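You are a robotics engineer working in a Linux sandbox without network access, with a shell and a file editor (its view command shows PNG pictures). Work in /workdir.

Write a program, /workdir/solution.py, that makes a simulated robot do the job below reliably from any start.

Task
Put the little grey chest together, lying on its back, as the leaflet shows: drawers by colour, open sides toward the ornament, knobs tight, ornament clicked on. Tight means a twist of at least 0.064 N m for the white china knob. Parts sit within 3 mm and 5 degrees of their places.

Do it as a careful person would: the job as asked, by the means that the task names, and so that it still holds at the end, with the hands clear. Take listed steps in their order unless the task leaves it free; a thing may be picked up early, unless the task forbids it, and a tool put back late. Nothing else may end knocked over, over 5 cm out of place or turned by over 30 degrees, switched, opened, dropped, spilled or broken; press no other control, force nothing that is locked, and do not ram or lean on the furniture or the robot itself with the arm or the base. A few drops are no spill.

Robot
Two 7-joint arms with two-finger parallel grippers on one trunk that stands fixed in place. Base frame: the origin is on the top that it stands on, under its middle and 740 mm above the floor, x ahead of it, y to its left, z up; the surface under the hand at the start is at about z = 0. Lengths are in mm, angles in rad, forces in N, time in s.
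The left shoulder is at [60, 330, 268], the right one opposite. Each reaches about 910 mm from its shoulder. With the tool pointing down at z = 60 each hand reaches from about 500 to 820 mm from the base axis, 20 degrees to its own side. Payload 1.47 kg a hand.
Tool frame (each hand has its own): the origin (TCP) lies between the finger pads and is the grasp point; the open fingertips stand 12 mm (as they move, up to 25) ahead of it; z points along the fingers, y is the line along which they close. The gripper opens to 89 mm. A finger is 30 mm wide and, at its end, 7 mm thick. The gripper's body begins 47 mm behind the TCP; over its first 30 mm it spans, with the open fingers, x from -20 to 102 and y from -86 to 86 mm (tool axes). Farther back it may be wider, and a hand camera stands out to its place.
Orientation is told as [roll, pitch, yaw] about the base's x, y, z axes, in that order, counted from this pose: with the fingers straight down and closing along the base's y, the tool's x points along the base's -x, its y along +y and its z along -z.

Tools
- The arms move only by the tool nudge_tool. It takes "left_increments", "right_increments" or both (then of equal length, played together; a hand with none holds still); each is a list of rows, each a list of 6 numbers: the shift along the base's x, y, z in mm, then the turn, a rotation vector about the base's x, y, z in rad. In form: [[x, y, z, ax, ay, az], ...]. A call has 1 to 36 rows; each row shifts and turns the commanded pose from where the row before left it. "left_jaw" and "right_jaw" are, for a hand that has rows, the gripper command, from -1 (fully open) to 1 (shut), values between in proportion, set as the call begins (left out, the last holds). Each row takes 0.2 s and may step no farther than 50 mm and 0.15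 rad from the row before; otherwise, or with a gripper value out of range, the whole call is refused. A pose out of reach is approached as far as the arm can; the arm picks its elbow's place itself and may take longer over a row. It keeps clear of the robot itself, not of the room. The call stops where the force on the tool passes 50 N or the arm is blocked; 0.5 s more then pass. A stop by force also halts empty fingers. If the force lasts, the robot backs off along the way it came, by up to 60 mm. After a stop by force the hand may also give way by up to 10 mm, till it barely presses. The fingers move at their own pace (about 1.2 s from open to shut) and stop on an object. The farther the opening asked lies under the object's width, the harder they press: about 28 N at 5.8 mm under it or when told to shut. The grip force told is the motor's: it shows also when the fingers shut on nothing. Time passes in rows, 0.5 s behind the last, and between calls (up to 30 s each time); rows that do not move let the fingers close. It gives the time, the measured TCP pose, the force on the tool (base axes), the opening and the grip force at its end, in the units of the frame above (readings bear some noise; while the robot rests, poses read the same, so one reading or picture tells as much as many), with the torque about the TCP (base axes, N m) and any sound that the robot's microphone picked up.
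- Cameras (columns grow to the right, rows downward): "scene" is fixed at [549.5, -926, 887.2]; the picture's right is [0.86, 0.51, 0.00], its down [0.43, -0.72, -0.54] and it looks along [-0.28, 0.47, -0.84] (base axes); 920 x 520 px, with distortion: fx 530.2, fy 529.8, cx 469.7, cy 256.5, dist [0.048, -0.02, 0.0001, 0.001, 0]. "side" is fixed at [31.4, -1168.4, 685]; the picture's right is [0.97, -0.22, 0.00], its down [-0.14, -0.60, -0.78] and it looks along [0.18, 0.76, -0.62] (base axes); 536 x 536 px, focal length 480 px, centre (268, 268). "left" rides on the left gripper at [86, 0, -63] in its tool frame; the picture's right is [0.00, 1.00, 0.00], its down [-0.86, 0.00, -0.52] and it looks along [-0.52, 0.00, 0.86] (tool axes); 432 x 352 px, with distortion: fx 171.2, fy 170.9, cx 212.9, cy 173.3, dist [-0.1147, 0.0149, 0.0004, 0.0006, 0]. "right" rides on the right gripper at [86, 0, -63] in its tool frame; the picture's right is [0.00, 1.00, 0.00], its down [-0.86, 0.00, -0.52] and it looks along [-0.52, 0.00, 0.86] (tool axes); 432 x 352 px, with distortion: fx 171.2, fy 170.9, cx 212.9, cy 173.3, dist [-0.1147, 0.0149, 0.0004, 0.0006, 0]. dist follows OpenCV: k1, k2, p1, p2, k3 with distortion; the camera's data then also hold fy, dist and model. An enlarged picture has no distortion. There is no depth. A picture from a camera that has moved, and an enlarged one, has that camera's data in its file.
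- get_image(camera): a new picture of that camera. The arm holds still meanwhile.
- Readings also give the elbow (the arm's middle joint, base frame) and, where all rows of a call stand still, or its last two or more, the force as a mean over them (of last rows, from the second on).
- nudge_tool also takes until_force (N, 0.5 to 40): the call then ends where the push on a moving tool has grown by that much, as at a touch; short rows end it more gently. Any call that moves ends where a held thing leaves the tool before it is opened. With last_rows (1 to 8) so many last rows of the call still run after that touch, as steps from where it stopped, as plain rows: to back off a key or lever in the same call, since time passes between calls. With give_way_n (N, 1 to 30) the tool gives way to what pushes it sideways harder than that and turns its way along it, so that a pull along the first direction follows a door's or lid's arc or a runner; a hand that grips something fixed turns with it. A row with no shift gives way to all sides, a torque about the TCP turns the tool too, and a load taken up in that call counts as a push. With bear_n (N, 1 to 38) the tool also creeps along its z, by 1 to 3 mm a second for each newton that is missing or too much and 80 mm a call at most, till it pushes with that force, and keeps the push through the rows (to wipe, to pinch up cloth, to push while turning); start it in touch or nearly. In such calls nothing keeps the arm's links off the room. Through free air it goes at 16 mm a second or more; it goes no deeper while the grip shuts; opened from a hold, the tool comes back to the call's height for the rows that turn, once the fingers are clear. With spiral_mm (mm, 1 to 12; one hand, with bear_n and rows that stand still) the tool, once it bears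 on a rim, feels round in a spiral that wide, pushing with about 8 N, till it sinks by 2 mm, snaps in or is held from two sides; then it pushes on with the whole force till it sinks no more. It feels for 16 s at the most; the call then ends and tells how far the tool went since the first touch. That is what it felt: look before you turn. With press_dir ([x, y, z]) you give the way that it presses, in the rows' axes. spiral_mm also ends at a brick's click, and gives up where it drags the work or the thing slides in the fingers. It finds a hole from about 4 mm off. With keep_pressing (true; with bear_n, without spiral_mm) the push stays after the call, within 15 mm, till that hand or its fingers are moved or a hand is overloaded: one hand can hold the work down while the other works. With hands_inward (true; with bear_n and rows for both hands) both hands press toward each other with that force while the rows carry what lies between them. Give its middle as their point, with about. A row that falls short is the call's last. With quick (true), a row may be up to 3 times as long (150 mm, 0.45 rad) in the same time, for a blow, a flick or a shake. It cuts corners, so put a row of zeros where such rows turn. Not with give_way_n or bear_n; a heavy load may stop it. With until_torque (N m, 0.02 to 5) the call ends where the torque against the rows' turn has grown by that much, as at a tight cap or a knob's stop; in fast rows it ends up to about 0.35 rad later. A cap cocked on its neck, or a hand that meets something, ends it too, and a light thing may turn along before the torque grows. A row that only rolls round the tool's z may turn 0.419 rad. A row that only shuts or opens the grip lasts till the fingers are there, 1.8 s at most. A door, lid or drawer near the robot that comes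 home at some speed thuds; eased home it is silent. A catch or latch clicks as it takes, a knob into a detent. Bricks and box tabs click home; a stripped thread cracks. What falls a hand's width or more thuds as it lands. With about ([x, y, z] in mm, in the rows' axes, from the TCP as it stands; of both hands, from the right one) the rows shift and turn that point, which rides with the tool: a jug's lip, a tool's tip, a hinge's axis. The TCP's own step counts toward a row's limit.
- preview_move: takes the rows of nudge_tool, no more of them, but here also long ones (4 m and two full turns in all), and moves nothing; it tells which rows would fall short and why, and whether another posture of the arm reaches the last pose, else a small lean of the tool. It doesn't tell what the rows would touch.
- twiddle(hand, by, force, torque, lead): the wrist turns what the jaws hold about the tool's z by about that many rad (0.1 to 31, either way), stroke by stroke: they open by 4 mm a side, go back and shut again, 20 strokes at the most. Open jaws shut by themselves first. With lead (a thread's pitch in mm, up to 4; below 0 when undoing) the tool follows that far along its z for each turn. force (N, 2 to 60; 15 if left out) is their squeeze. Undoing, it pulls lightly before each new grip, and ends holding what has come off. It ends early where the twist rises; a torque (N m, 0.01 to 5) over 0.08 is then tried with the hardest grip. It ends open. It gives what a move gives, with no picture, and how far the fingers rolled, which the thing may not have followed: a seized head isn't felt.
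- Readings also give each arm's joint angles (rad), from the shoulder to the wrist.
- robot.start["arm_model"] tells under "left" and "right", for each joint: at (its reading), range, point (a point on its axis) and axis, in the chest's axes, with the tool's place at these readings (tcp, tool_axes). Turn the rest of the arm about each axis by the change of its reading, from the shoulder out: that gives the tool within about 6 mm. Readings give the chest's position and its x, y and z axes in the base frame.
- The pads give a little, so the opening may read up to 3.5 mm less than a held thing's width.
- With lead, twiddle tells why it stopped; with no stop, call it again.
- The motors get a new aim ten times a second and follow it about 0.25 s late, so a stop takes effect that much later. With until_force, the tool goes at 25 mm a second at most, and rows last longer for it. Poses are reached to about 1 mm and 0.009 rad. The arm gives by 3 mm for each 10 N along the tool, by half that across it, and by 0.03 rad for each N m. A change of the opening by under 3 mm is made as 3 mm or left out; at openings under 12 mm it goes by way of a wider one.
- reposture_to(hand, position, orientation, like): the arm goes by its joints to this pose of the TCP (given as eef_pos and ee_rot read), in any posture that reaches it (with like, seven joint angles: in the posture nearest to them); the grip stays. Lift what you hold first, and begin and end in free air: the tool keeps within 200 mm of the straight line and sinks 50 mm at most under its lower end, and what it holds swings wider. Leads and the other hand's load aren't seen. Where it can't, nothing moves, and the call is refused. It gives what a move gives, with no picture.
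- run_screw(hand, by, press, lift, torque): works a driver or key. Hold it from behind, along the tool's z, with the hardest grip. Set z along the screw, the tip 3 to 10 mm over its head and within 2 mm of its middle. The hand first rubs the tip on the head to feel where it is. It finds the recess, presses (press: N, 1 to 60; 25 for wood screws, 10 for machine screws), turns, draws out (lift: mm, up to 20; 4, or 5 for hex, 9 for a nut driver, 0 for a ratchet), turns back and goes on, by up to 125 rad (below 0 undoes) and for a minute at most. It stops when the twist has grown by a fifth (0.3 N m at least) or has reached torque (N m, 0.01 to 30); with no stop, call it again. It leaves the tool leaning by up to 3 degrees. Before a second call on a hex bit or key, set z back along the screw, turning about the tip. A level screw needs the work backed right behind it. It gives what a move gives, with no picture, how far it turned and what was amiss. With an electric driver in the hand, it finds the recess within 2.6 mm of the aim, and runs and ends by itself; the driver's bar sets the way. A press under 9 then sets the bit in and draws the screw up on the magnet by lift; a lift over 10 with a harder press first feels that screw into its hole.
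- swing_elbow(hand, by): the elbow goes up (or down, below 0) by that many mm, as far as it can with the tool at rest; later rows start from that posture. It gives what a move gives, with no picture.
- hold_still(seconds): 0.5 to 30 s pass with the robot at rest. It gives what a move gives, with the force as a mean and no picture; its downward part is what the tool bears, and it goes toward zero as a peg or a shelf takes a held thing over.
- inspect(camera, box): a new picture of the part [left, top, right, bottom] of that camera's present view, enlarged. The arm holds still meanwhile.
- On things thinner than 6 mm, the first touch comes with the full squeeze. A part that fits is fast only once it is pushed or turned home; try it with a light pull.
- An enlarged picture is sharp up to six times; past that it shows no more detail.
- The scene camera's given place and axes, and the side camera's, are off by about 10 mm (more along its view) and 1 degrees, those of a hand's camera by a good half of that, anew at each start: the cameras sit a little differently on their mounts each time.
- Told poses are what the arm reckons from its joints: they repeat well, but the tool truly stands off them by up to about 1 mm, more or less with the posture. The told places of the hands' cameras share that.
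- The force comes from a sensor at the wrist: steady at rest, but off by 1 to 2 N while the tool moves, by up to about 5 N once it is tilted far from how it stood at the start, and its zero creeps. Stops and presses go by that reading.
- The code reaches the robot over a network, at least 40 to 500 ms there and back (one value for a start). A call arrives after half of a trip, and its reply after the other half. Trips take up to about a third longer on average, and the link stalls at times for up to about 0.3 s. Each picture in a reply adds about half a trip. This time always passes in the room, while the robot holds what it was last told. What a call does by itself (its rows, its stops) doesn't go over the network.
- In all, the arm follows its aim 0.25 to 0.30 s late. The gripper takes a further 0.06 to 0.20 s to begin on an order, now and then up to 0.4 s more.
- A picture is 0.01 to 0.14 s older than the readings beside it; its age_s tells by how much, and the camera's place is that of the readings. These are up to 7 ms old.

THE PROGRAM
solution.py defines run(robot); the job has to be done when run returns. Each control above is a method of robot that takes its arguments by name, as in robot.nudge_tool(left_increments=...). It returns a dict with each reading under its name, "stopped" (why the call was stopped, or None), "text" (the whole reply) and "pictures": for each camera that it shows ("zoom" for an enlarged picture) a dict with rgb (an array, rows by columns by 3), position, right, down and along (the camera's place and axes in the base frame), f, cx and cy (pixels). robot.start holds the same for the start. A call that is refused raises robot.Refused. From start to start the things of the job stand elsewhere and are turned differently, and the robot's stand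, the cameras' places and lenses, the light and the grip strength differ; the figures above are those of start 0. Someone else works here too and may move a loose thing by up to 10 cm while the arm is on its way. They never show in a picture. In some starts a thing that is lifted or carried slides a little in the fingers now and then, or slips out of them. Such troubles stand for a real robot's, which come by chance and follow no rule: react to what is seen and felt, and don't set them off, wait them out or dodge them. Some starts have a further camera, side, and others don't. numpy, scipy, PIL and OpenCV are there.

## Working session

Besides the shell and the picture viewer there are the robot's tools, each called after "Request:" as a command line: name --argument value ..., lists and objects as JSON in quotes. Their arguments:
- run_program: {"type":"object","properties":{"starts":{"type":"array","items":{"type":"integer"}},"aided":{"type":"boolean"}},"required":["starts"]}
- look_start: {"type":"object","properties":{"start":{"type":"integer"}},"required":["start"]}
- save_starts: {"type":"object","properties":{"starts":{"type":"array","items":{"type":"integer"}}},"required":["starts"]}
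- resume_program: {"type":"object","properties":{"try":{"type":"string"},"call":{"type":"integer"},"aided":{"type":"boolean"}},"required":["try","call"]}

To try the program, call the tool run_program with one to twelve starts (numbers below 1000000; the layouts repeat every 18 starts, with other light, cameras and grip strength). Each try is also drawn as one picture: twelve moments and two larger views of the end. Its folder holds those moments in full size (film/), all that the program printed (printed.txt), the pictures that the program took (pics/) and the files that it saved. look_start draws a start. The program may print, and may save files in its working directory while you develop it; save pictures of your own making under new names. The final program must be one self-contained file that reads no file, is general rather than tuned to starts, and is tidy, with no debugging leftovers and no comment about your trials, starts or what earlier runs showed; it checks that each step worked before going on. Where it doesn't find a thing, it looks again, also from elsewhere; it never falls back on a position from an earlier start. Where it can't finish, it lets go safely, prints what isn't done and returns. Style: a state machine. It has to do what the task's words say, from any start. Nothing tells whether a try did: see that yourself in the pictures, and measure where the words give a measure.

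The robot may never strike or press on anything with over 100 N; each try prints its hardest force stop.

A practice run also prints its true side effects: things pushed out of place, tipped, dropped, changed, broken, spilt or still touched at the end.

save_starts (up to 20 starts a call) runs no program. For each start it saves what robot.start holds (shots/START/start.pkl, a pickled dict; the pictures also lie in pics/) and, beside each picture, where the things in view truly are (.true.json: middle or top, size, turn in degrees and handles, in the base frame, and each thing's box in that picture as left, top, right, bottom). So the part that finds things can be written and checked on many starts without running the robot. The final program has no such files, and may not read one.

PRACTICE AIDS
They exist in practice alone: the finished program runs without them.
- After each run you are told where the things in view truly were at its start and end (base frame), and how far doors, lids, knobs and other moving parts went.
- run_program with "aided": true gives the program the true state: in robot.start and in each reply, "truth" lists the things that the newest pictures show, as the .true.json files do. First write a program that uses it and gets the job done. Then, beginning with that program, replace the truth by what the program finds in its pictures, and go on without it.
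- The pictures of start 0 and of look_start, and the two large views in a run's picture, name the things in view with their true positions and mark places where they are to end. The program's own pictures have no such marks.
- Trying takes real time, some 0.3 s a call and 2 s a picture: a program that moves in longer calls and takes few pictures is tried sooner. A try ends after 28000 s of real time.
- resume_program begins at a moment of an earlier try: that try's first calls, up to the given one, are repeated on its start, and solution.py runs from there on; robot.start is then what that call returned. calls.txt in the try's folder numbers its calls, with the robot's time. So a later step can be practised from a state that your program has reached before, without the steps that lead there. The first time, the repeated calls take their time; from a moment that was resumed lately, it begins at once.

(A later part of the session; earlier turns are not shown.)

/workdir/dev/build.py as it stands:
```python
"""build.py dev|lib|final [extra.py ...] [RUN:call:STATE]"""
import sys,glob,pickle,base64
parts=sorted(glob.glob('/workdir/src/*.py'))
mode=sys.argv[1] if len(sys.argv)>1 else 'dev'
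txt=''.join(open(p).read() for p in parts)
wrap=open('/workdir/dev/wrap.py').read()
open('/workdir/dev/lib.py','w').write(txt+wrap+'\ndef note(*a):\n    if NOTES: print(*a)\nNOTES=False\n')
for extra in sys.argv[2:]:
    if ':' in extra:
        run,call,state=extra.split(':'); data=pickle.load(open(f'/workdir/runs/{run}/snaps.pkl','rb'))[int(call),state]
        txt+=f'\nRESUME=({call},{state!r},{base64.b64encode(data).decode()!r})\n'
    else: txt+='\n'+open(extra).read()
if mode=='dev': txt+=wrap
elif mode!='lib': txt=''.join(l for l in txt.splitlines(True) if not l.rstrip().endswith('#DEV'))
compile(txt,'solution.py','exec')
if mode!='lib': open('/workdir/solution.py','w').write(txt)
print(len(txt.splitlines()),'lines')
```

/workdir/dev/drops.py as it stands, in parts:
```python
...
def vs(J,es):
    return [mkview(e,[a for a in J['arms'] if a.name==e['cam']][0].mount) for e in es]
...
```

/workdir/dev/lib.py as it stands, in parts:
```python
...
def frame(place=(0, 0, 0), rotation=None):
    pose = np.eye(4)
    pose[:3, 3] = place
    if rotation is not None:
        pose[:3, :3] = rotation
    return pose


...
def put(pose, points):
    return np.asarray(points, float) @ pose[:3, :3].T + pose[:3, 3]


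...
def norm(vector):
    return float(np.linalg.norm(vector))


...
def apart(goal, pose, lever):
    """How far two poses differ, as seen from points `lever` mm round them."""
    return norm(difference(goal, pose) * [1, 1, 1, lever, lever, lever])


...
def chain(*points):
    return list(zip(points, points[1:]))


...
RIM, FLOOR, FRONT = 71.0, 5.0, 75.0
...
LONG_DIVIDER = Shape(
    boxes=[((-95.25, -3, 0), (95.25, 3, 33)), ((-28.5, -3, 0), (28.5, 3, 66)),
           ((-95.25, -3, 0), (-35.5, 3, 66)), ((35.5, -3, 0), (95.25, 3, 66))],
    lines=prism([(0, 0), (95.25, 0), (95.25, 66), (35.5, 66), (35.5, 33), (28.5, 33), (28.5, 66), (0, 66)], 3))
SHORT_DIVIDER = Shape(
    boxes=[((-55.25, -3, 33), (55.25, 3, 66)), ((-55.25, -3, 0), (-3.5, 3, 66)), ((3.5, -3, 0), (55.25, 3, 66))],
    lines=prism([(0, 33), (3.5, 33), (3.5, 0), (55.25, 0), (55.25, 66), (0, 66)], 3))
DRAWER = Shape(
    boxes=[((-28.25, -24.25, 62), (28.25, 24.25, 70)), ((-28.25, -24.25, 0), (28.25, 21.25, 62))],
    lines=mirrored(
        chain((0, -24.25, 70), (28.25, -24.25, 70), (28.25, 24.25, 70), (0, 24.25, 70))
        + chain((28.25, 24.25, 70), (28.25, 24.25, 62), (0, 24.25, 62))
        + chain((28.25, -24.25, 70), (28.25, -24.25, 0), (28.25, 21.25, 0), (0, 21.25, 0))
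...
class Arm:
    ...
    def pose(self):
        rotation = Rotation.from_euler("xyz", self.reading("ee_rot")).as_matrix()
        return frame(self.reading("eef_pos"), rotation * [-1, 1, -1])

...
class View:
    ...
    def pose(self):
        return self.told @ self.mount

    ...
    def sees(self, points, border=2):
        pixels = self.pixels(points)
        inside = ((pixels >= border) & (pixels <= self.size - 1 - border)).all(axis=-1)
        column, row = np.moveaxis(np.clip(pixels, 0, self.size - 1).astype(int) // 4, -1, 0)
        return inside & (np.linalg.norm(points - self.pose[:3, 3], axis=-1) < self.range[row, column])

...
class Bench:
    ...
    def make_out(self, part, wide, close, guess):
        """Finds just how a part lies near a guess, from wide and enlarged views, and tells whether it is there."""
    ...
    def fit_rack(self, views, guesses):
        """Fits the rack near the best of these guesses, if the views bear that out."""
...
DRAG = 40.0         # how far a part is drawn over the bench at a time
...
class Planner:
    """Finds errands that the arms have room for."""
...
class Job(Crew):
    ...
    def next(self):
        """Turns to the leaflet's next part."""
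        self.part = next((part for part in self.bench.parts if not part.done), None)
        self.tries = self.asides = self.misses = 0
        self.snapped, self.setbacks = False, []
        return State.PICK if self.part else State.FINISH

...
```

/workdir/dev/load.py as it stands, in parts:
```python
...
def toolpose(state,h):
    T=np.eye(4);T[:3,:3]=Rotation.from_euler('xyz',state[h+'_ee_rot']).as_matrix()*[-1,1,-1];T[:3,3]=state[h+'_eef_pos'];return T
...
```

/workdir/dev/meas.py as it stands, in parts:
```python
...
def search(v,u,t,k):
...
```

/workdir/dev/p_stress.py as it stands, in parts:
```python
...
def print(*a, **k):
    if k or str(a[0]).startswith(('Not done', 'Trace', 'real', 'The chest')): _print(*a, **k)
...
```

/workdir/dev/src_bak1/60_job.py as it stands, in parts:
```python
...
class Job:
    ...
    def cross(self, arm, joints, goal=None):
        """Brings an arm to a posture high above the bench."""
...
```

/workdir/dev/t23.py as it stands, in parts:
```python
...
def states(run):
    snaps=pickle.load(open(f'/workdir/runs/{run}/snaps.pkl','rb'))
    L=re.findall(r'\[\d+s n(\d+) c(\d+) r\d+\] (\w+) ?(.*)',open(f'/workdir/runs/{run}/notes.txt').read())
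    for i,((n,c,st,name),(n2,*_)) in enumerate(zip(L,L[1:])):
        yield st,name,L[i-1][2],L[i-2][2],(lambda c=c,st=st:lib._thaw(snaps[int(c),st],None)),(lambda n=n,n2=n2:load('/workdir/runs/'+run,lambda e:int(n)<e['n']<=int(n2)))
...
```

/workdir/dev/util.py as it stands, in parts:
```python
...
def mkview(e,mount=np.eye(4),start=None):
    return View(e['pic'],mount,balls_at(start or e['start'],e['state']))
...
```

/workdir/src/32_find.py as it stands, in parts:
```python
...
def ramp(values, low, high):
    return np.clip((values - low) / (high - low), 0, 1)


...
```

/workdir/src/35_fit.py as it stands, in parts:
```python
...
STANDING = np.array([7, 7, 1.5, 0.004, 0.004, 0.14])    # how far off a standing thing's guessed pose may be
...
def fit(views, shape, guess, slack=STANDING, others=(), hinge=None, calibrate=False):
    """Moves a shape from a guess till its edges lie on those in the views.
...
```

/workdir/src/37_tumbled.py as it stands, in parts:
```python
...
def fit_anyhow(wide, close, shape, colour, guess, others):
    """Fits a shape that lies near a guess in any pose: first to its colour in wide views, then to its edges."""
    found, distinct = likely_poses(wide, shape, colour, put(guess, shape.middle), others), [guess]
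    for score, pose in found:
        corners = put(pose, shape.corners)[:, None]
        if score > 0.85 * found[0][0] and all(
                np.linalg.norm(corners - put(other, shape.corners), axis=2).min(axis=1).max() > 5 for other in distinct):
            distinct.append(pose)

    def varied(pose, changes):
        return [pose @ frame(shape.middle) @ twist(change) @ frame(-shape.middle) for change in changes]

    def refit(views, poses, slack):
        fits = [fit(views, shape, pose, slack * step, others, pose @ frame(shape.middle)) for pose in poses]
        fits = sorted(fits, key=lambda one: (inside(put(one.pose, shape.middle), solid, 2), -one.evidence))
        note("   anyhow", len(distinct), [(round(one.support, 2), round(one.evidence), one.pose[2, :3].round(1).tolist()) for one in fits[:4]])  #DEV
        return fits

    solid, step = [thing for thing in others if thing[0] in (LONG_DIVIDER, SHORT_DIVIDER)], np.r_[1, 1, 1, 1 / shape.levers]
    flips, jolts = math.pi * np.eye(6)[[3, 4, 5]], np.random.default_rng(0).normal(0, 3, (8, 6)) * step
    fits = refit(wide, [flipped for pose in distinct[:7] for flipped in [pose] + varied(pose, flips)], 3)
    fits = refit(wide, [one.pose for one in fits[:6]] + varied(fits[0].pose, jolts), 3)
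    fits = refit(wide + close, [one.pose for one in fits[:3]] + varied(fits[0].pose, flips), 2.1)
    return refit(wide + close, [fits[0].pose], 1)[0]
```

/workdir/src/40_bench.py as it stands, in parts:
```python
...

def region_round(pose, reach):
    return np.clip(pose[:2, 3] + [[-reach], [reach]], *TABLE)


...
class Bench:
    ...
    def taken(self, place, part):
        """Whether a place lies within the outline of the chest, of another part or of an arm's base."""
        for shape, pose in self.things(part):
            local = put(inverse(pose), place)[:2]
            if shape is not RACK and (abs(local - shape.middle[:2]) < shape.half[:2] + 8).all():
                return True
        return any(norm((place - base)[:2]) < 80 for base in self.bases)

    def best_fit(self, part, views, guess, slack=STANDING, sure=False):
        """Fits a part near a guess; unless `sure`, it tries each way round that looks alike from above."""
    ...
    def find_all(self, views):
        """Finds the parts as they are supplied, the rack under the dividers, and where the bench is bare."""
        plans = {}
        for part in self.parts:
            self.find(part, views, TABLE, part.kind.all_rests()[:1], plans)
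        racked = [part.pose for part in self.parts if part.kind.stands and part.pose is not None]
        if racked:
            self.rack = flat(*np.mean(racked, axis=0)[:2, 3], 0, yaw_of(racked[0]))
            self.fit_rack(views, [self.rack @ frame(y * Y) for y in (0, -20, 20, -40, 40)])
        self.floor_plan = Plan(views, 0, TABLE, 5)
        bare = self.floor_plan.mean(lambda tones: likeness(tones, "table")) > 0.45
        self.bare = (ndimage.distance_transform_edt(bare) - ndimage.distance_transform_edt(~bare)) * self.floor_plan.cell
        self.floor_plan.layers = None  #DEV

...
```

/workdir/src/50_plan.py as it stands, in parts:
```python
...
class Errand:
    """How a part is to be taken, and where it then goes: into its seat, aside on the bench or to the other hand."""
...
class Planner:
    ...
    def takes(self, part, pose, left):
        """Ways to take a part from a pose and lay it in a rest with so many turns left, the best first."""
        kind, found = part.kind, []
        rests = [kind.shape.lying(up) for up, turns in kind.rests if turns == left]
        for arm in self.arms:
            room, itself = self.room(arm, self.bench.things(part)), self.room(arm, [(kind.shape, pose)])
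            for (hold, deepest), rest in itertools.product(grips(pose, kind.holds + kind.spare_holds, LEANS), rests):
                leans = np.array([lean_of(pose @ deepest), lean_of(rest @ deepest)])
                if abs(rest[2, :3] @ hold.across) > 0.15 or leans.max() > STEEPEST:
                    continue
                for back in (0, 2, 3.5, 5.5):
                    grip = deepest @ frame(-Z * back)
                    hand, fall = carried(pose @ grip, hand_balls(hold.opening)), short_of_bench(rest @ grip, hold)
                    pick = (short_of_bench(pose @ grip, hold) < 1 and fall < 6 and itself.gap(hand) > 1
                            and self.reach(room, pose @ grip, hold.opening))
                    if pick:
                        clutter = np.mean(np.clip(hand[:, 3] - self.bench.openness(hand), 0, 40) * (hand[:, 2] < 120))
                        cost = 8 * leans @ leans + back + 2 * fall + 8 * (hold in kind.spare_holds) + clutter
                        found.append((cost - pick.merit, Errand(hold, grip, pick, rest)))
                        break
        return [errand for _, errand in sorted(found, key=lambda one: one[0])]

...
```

```bash
cd /workdir/dev; cat > t48.py <<'EOF'
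from t23 import *
import sys,glob,os
lib.NOTES=False
runs=[os.path.basename(p) for p in sorted(glob.glob('/workdir/runs/02[245]_*'))][int(sys.argv[1])::2]
for run in runs:
    S=states(run); st,name,p1,p2,J,es=next(S); es=es(); J=next(S)[4](); B=J['bench']; M={a.name:a.mount for a in J['arms']}
    V=[mkview(e,M[e['cam']]) for e in es if abs(toolpose(e['state'],e['cam'])[2,3]-330)<8]
    old=B.rack; lib.NOTES=True; t0=time.time(); print(run,len(V),end='')
    B.fit_rack(V,[old@frame(y*Y) for y in (0,-20,20,-40,40)]); lib.NOTES=False
EOF
(python t48.py 0 > /tmp/a0 2>&1 &  python t48.py 1 > /tmp/a1 2>&1; wait); cat /tmp/a0 /tmp/a1
```

```text
Traceback (most recent call last):
  File "/workdir/dev/t48.py", line 8, in <module>
    old=B.rack; lib.NOTES=True; t0=time.time(); print(run,len(V),end='')
        ^^^^^^
AttributeError: 'Bench' object has no attribute 'rack'
Traceback (most recent call last):
  File "/workdir/dev/t48.py", line 8, in <module>
    old=B.rack; lib.NOTES=True; t0=time.time(); print(run,len(V),end='')
        ^^^^^^
AttributeError: 'Bench' object has no attribute 'rack'
```

```bash
cd /workdir/dev; sed -i 's/02\[245\]_/02[45]_/' t48.py; (python t48.py 0 > /tmp/a0 2>&1 &  python t48.py 1 > /tmp/a1 2>&1; wait); cat /tmp/a0 /tmp/a1
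```

```text
024_start1 10   rack [0.66 0.49 0.48 0.33 0.37] [-0.08 -0.43  0.15  0.    0.    0.  ]
024_start11 10   rack [0.81 0.67 0.7  0.59 0.55] [-0.39 -0.04  0.2   0.    0.    0.  ]
024_start2 10   rack [0.73 0.54 0.49 0.43 0.43] [-0.04  0.39  0.1   0.   -0.   -0.  ]
024_start6 10   rack [0.85 0.66 0.56 0.5  0.48] [-0.17  0.35  0.11 -0.    0.   -0.  ]
025_start1 10   rack [0.71 0.5  0.51 0.37 0.42] [ 0.16 -0.54  0.21  0.    0.    0.  ]
025_start11 10   rack [0.8  0.74 0.84 0.56 0.53] [-0.28 -0.04  0.12  0.   -0.    0.  ]
025_start15 10   rack [0.9  0.67 0.75 0.53 0.52] [-0.35 -0.06  0.42  0.    0.    0.  ]
025_start4 10   rack [0.9  0.66 0.62 0.47 0.52] [-0.16  0.47  0.28  0.    0.   -0.  ]
024_start10 10   rack [0.81 0.54 0.61 0.45 0.49] [-0.3   1.05  0.02 -0.    0.   -0.  ]
024_start14 10   rack [0.7  0.48 0.5  0.43 0.37] [-0.33 -0.05 -0.01  0.    0.    0.  ]
024_start4 10   rack [0.89 0.68 0.6  0.48 0.53] [-0.13  0.52  0.28  0.    0.    0.  ]
024_start8 10   rack [0.85 0.63 0.57 0.44 0.41] [-0.17  0.1   0.23 -0.   -0.    0.  ]
025_start10 10   rack [0.83 0.6  0.59 0.47 0.47] [-0.31  0.74  0.01  0.   -0.    0.  ]
025_start14 10   rack [0.7  0.46 0.55 0.41 0.37] [-0.19 -0.03 -0.04 -0.    0.    0.01]
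025_start2 10   rack [0.74 0.54 0.46 0.44 0.43] [-0.16  0.41  0.1   0.   -0.    0.  ]
025_start8 10   rack [0.81 0.55 0.59 0.46 0.42] [-0.12  0.11  0.24  0.   -0.    0.  ]
```

```bash
cd /workdir; cat > /tmp/e3.py <<'EOF'
from dev.ed import *
sub('40_bench.py','''            self.fit_rack(views, [self.rack @ frame(y * Y) for y in (0, -20, 20, -40, 40)])
''','''            self.fit_rack(views, [self.rack @ frame(20 * k * Y) for k in range(len(racked) - 3, 4 - len(racked))])
''')
EOF
python /tmp/e3.py; for f in src/*.py; do awk -v f=$f 'length>120 && !/#DEV$/ {print f":"NR": "$0}' $f; done; cat dev/drops.py
```

```text
src/25_room.py:134:             postures = [joints for a, b in chain(*way) for joints in np.linspace(a, b, 2 + int(abs(b - a).max() / 0.12))]
src/32_find.py:34:         return ramp(light - np.maximum(around, -0.5), 0.03, 0.22) * ramp(-np.hypot(red - 0.02, blue - 0.02), -0.16, -0.08)
src/35_fit.py:144:     levers = np.linalg.norm(np.cross(put(held, shape.corners)[:, None] - put(held, shape.middle), np.eye(3)), axis=2).max(axis=0)
src/37_tumbled.py:73:                 np.linalg.norm(corners - put(other, shape.corners), axis=2).min(axis=1).max() > 5 for other in distinct):
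src/37_tumbled.py:85:     solid, step = [thing for thing in others if thing[0] in (LONG_DIVIDER, SHORT_DIVIDER)], np.r_[1, 1, 1, 1 / shape.levers]
src/40_bench.py:76:         `plans` stores the views' plans by their height. Where some other thing lies, a score is multiplied by `if_taken`.
src/40_bench.py:85:                 score *= ramp(-norm(place - self.chest[:3, 3]), -1500, -450) * (if_taken if self.taken(place, part) else 1)
src/40_bench.py:155:         self.bare = (ndimage.distance_transform_edt(bare) - ndimage.distance_transform_edt(~bare)) * self.floor_plan.cell
src/50_plan.py:169:                     errands += [replace(errand, place=place, onward=Errand(hold, grip, pick, np.eye(4)))] if pick else []
src/60_job.py:141:         seen = self.bench.best_fit(part, views, last, STANDING * [1, 1, 0.3, 1, 1, 1], sure=examined or last[2, 2] < 0.99)
src/60_job.py:255:             doubt = lead * (0.2 if self.tries % 3 == 2 else 2 if fits and apart(found.pose, fits[0][1].pose, 60) < 3 else 1)
src/60_job.py:268:             drawer = fit(views, DRAWER, seat @ frame(Z * (FLOOR - FRONT)), np.array([0.8, 0.8, 0.2, 0.001, 0.001, 0.015]),
src/60_job.py:400:         """Looks for the part round where it was last seen, then farther afield; likely places are seen from close by."""
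from t23 import *
import ast
def drops(runs,word):
    for run in runs:
        txt=open(f'/workdir/runs/{run}/notes.txt').read()
        for st,name,p1,p2,J,es in states(run):
            if st=='FIND_PART' and re.search(word,name):
                m=re.search(r'DROP '+re.escape(name)+r' (\d+)\n.*\n(?:.*\n)*?   LANDED '+re.escape(name)+r' (\{.*\}|None) (.*)',txt)
                if m: yield run,name,int(m[1]),ast.literal_eval(m[2]),m[3],J,es
RUNS=[f'023_start{k}' for k in (0,3,5,7,9,12,13,16)]
def vs(J,es):
    return [mkview(e,[a for a in J['arms'] if a.name==e['cam']][0].mount) for e in es]
if __name__=='__main__':
    for word in ('divider','drawer$','knob','orna'):
        print(word)
        for run in RUNS:
            print(' ',run[9:],' | '.join(f"h{h} z{t['centre'][2]:.0f} t{t.get('tilt',0)} d{np.hypot(*np.array(d.strip('[]').split(),float)[:2]):.0f}" if t else f'h{h} -' for r,n,h,t,d,J,es in drops([run],word)))
    ims=[]
    for r,n,h,t,d,J,es in drops(RUNS,'divider'):
        z=[e for e in es() if e['kind']=='zoom']
        if z: ims.append(z[min(1,len(z)-1)]['pic']['rgb'])
    tile(ims,6,'../v/a.png',(320,260))
```

```bash
cd /workdir; cat > /tmp/e4.py <<'EOF'
from dev.ed import *
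sub('25_room.py','''            postures = [joints for a, b in chain(*way) for joints in np.linspace(a, b, 2 + int(abs(b - a).max() / 0.12))]
''','''            postures = np.vstack([np.linspace(a, b, 2 + int(abs(b - a).max() / 0.12)) for a, b in chain(*way)])
''')
sub('32_find.py','''        return ramp(light - np.maximum(around, -0.5), 0.03, 0.22) * ramp(-np.hypot(red - 0.02, blue - 0.02), -0.16, -0.08)
''','''        brighter = ramp(light - np.maximum(around, -0.5), 0.03, 0.22)
        return brighter * ramp(-np.hypot(red - 0.02, blue - 0.02), -0.16, -0.08)
''')
sub('35_fit.py','''    levers = np.linalg.norm(np.cross(put(held, shape.corners)[:, None] - put(held, shape.middle), np.eye(3)), axis=2).max(axis=0)
''','''    spokes = put(held, shape.corners) - put(held, shape.middle)
    levers = np.linalg.norm(np.cross(spokes[:, None], np.eye(3)), axis=2).max(axis=0)
''')
sub('37_tumbled.py','''        corners = put(pose, shape.corners)[:, None]
        if score > 0.85 * found[0][0] and all(
                np.linalg.norm(corners - put(other, shape.corners), axis=2).min(axis=1).max() > 5 for other in distinct):
            distinct.append(pose)
''','''        spans = (put(pose, shape.corners)[:, None] - put(other, shape.corners) for other in distinct)
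        if score > 0.85 * found[0][0] and all(np.linalg.norm(span, axis=2).min(axis=1).max() > 5 for span in spans):
            distinct.append(pose)
''','''    solid, step = [thing for thing in others if thing[0] in (LONG_DIVIDER, SHORT_DIVIDER)], np.r_[1, 1, 1, 1 / shape.levers]
''','''    solid = [thing for thing in others if thing[0] in (LONG_DIVIDER, SHORT_DIVIDER)]
    step = np.r_[1, 1, 1, 1 / shape.levers]
''')
sub('40_bench.py','''        `plans` stores the views' plans by their height. Where some other thing lies, a score is multiplied by `if_taken`.
''','''        `plans` stores the views' plans by their height. Where another thing lies, a score is multiplied by `if_taken`.
''','''                score *= ramp(-norm(place - self.chest[:3, 3]), -1500, -450) * (if_taken if self.taken(place, part) else 1)
''','''                score *= ramp(-norm(place - self.chest[:3, 3]), -1500, -450)
                score *= if_taken if self.taken(place, part) else 1
''','''        self.bare = (ndimage.distance_transform_edt(bare) - ndimage.distance_transform_edt(~bare)) * self.floor_plan.cell
''','''        self.bare = 5 * (ndimage.distance_transform_edt(bare) - ndimage.distance_transform_edt(~bare))
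''')
sub('50_plan.py','''                    errands += [replace(errand, place=place, onward=Errand(hold, grip, pick, np.eye(4)))] if pick else []
''','''                    if pick:
                        errands.append(replace(errand, place=place, onward=Errand(hold, grip, pick, np.eye(4))))
''')
sub('60_job.py','''        seen = self.bench.best_fit(part, views, last, STANDING * [1, 1, 0.3, 1, 1, 1], sure=examined or last[2, 2] < 0.99)
''','''        sure = examined or last[2, 2] < 0.99
        seen = self.bench.best_fit(part, views, last, STANDING * [1, 1, 0.3, 1, 1, 1], sure)
''','''            doubt = lead * (0.2 if self.tries % 3 == 2 else 2 if fits and apart(found.pose, fits[0][1].pose, 60) < 3 else 1)
            fits.append((found.support - doubt, found))
''','''            slight = fits and apart(found.pose, fits[0][1].pose, 60) < 3
            fits.append((found.support - lead * (0.2 if self.tries % 3 == 2 else 2 if slight else 1), found))
''','''            drawer = fit(views, DRAWER, seat @ frame(Z * (FLOOR - FRONT)), np.array([0.8, 0.8, 0.2, 0.001, 0.001, 0.015]),
''','''            drawer = fit(views, DRAWER, seat @ frame(Z * (FLOOR - FRONT)), IN_CELL,
''','''        """Looks for the part round where it was last seen, then farther afield; likely places are seen from close by."""
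''','''        """Looks for the part round where it was last seen, then farther afield, and examines likely places."""
''')
sub('40_bench.py','''

def region_round''','''IN_CELL = np.array([0.8, 0.8, 0.2, 0.001, 0.001, 0.015])    # for a drawer in the chest


def region_round''')
EOF
python /tmp/e4.py; for f in src/*.py; do awk -v f=$f 'length>120 && !/#DEV$/ {print f":"NR": "$0}' $f; done; python dev/build.py dev; sed -n 1,14p src/40_bench.py; cd dev; sed -i 's/^for r,n,h,t,d,J,es in drops(RUNS,/RUNS=[f"025_start{k}" for k in (1,2,4,8,10,11,14,15)]\nfor r,n,h,t,d,J,es in drops(RUNS,/' t41.py; (timeout 500 python t41.py 'long divider' > /tmp/a0 2>&1 & timeout 500 python t41.py 'short divider' > /tmp/a1 2>&1; wait); cat /tmp/a0 /tmp/a1
```

```text
2219 lines


# ---------------------------------------------------------------- what is known of the bench

NEARLY = STANDING * [1, 1, 0.3, 0.5, 0.5, 0.4]          # for a thing that has been seen before
PUSHED = STANDING * [1.5, 1.5, 0.3, 1, 1, 1]            # for a thing that may have been pushed a little
FIRM = STANDING * [0.15, 0.15, 0.5, 0.4, 0.4, 0.06]     # for a thing whose pose is all but known
IN_CELL = np.array([0.8, 0.8, 0.2, 0.001, 0.001, 0.015])    # for a drawer in the chest


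def region_round(pose, reach):
    return np.clip(pose[:2, 3] + [[-reach], [reach]], *TABLE)
```

```bash
cd /workdir; for r in runs/025_*; do awk -v r=$r '/^\[/{s=$0} /examined False/{print r, s, $0}' $r/notes.txt; done | cut -c1-150 | awk '{k=$1" "$3; c[k]++; if(c[k]==1) print}' | head -50; grep -n -A2 DROP runs/025_start10/notes.txt | head -12
```

```text
runs/025_start1 [164s n68 c68 r211] FIND_PART long divider    examined False 6 4 [378.  51.  33.] False False
runs/025_start1 [385s n156 c156 r486] FIND_PART long divider    examined False 6 4 [388.  59.  33.] False False
runs/025_start10 [229s n99 c99 r285] FIND_PART long divider    examined False 6 4 [ 396. -162.   33.] False False
runs/025_start10 [336s n143 c143 r409] FIND_PART long divider    examined False 6 4 [ 396. -163.   33.] False False
runs/025_start10 [460s n189 c189 r561] FIND_PART long divider    examined False 6 4 [ 392. -167.   33.] False False
runs/025_start10 [580s n235 c235 r704] FIND_PART long divider    examined False 6 4 [ 397. -164.   33.] False False
runs/025_start10 [704s n281 c281 r830] FIND_PART long divider    examined False 6 4 [ 392. -166.   33.] False False
runs/025_start14 [175s n69 c69 r207] FIND_PART long divider    examined False 6 6 [403.  45.  33.] False False
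27:   DROP long divider 94
28-!!! PICK: the long divider left the fingers
29-[165s n70 c70 r208] RECOVER long divider
--
124:   DROP right short divider 89
125-!!! PICK: the right short divider left the fingers
126-[928s n380 c380 r1028] RECOVER right short divider
--
176:   DROP left short divider 85
177-!!! PICK: the left short divider left the fingers
178-[1095s n467 c467 r1170] RECOVER left short divider
```

```bash
cd /workdir/dev; cat > t49.py <<'EOF'
from drops import *
import sys
lib.NOTES=False
runs=[f'025_start{k}' for k in ((1,14,2,4),(10,8,11,15))[int(sys.argv[1])]]
for run in runs:
    txt=open(f'/workdir/runs/{run}/notes.txt').read()
    blocks=re.split(r'\n(?=\[\d+s n)',txt); k=0
    for (st,name,p1,p2,J,es),b in zip(states(run),blocks):
        if st=='FIND_PART' and 'divider' in name:
            m=re.search(r'examined (\w+) (\d+) (\d+) \[([^\]]*)\] (.*)',b)
            if not m: continue
            k+=1
            if k>5: break
            J=J(); es=es(); part=J['part']; B=J['bench']; part.pose=None
            g=np.array(m[4].split(),float); nz=int(m[3]); zs=[i for i,e in enumerate(es) if e['kind']=='zoom'][:nz]
            if not zs: continue
            es=es[:zs[-1]+1]
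            W=[v for v in vs(J,[e for e in es if e['kind']!='zoom']) if v.sees(g[None])[0]]; Zm=vs(J,[e for e in es if e['kind']=='zoom'])
            t0=time.time(); ok=B.make_out(part,W,Zm,frame(g)@frame(-part.kind.shape.middle))
            print(run,name,'was',m[1],m[5],'now',ok,ok and (put(part.pose,part.kind.shape.middle).round(1),part.pose[2,:3].round(2)),round(time.time()-t0),flush=True)
EOF
(timeout 560 python t49.py 0 > /tmp/a0 2>&1 & timeout 560 python t49.py 1 > /tmp/a1 2>&1; wait); cat /tmp/a0 /tmp/a1
```

```text
025_start1 long divider was False False False now True (array([390.2,  57.6,  78.5]), array([-0.04, -0.98,  0.2 ])) 22
025_start1 long divider was False False False now True (array([390.2,  57.7,  78.5]), array([0.04, 0.98, 0.19])) 19
025_start1 right short divider was True [398.7 -18.5  42.1] [-0.  0.  1.] now True (array([400.3,  -9. ,  58.7]), array([ 0.  , -0.32,  0.95])) 15
025_start1 right short divider was True [393.2 -14.   41.6] [0.   0.14 0.99] now False False 15
025_start1 left short divider was True [457.8  10.1  20.6] [-0.    0.84 -0.55] now True (array([457.8,  10.1,  20.6]), array([-0.  ,  0.84, -0.55])) 10
025_start14 long divider was False False False now True (array([380.8,  30.1,  73.4]), array([-0.27,  0.68,  0.68])) 20
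025_start14 long divider was True [381.1  30.3  73.1] [ 0.27 -0.68  0.68] now True (array([383.1,  30.6,  75.1]), array([ 0.28, -0.61,  0.74])) 19
025_start14 right short divider was True [380.5 -13.7  41. ] [-0.   -0.15  0.99] now True (array([380.6, -13.8,  41. ]), array([0.  , 0.15, 0.99])) 12
025_start14 right short divider was True [282.6  36.3  20.5] [-0.12  0.93  0.34] now True (array([282.6,  36.3,  20.5]), array([-0.12,  0.93,  0.34])) 11
025_start14 right short divider was True [265.4  35.2  19.4] [ 0.06 -0.9   0.43] now True (array([265.4,  35.2,  19.4]), array([-0.06,  0.9 ,  0.43])) 10
025_start2 long divider was True [427.   34.8  57.2] [-0.  0.  1.] now True (array([427. ,  34.9,  57.2]), array([-0.,  0.,  1.])) 18
025_start2 right short divider was True [354.9  33.6  17. ] [0.   0.9  0.43] now True (array([354.9,  33.6,  17. ]), array([0.  , 0.9 , 0.43])) 11
025_start2 right short divider was True [360.1  33.4  19. ] [-0.   -0.87  0.49] now True (array([360.1,  33.4,  19. ]), array([0.  , 0.87, 0.49])) 10
025_start2 right short divider was True [375.3  66.   16.8] [-0.   -0.91  0.42] now True (array([375.3,  66. ,  16.8]), array([-0.  , -0.91,  0.42])) 11
025_start2 right short divider was True [384.3  63.4  18.6] [0.   0.88 0.47] now True (array([384.3,  63.4,  18.6]), array([-0.  , -0.88,  0.47])) 10
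025_start4 long divider was True [ 391.6 -455.8   51.1] [-0.19 -0.    0.98] now True (array([ 391.6, -455.8,   51.1]), array([-0.19, -0.  ,  0.98])) 19
025_start4 right short divider was True [ 315.5 -467.8    3. ] [ 0. -1.  0.] now True (array([ 315.4, -467.8,    3. ]), array([ 0., -1.,  0.])) 14
025_start4 left short divider was True [ 300.7 -528.1    3. ] [ 0. -1.  0.] now True (array([ 300.7, -528.1,    3. ]), array([0., 1., 0.])) 11
025_start10 long divider was True [ 335.4 -159.6   81.4] [0.27 0.04 0.96] now True (array([ 335.4, -159.6,   81.4]), array([0.27, 0.04, 0.96])) 21
025_start10 long divider was False False False now True (array([ 326. , -162.8,   56.7]), array([-0.38, -0.74,  0.55])) 17
025_start10 long divider was False False False now True (array([ 326. , -162.9,   56.8]), array([0.38, 0.74, 0.55])) 17
025_start10 long divider was False False False now True (array([ 326.1, -162.8,   56.7]), array([0.39, 0.74, 0.55])) 18
025_start10 long divider was False False False now False False 12
025_start8 long divider was True [ 436.7 -437.7   22. ] [-0.02  0.84 -0.54] now True (array([ 436.7, -437.7,   22. ]), array([ 0.02, -0.84, -0.54])) 13
025_start8 long divider was True [ 437.7 -443.3   21.5] [ 0.02 -0.85 -0.53] now True (array([ 437.7, -443.3,   21.5]), array([ 0.02, -0.85, -0.53])) 12
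025_start8 long divider was True [ 429.7 -430.2   20. ] [-0.    0.83 -0.55] now True (array([ 429.7, -430.2,   20. ]), array([-0.  ,  0.83, -0.55])) 14
025_start8 long divider was True [ 430.  -430.3   20. ] [-0.    0.84 -0.55] now True (array([ 430. , -430.3,   20. ]), array([ 0.  , -0.84, -0.55])) 16
025_start8 long divider was True [ 430.4 -430.3   19.6] [-0.    0.84 -0.55] now True (array([ 430.4, -430.3,   19.6]), array([ 0.  , -0.84, -0.55])) 13
025_start11 long divider was True [ 381.3 -170.8   55.2] [ 0.24 -0.11  0.96] now True (array([ 381.3, -170.8,   55.2]), array([-0.24,  0.11,  0.96])) 18
025_start11 right short divider was True [ 357.6 -142.4   15.3] [-0.05 -0.95  0.31] now True (array([ 357.6, -142.4,   15.3]), array([0.05, 0.95, 0.31])) 12
025_start11 right short divider was True [ 360.3 -158.9    3. ] [0. 1. 0.] now True (array([ 360.3, -158.9,    3. ]), array([ 0., -1.,  0.])) 13
025_start11 right short divider was True [ 332.1 -134.1    3. ] [0. 1. 0.] now True (array([ 332.1, -134.1,    3. ]), array([ 0., -1.,  0.])) 11
025_start11 right short divider was True [ 321.1 -110.7    3. ] [ 0. -1.  0.] now True (array([ 321.1, -110.7,    3. ]), array([ 0., -1.,  0.])) 11
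025_start15 long divider was True [ 446.1 -352.1   33. ] [0. 0. 1.] now True (array([ 446.1, -352.1,   33. ]), array([0., 0., 1.])) 17
025_start15 right short divider was True [ 415.8 -220.3   33. ] [0. 0. 1.] now True (array([ 415.8, -220.3,   33. ]), array([0., 0., 1.])) 13
025_start15 left short divider was True [ 316.3 -322.7   33. ] [0. 0. 1.] now True (array([ 316.3, -322.7,   33. ]), array([0., 0., 1.])) 12
```

```bash
cd /workdir; python dev/build.py dev
```

```text
2219 lines
```

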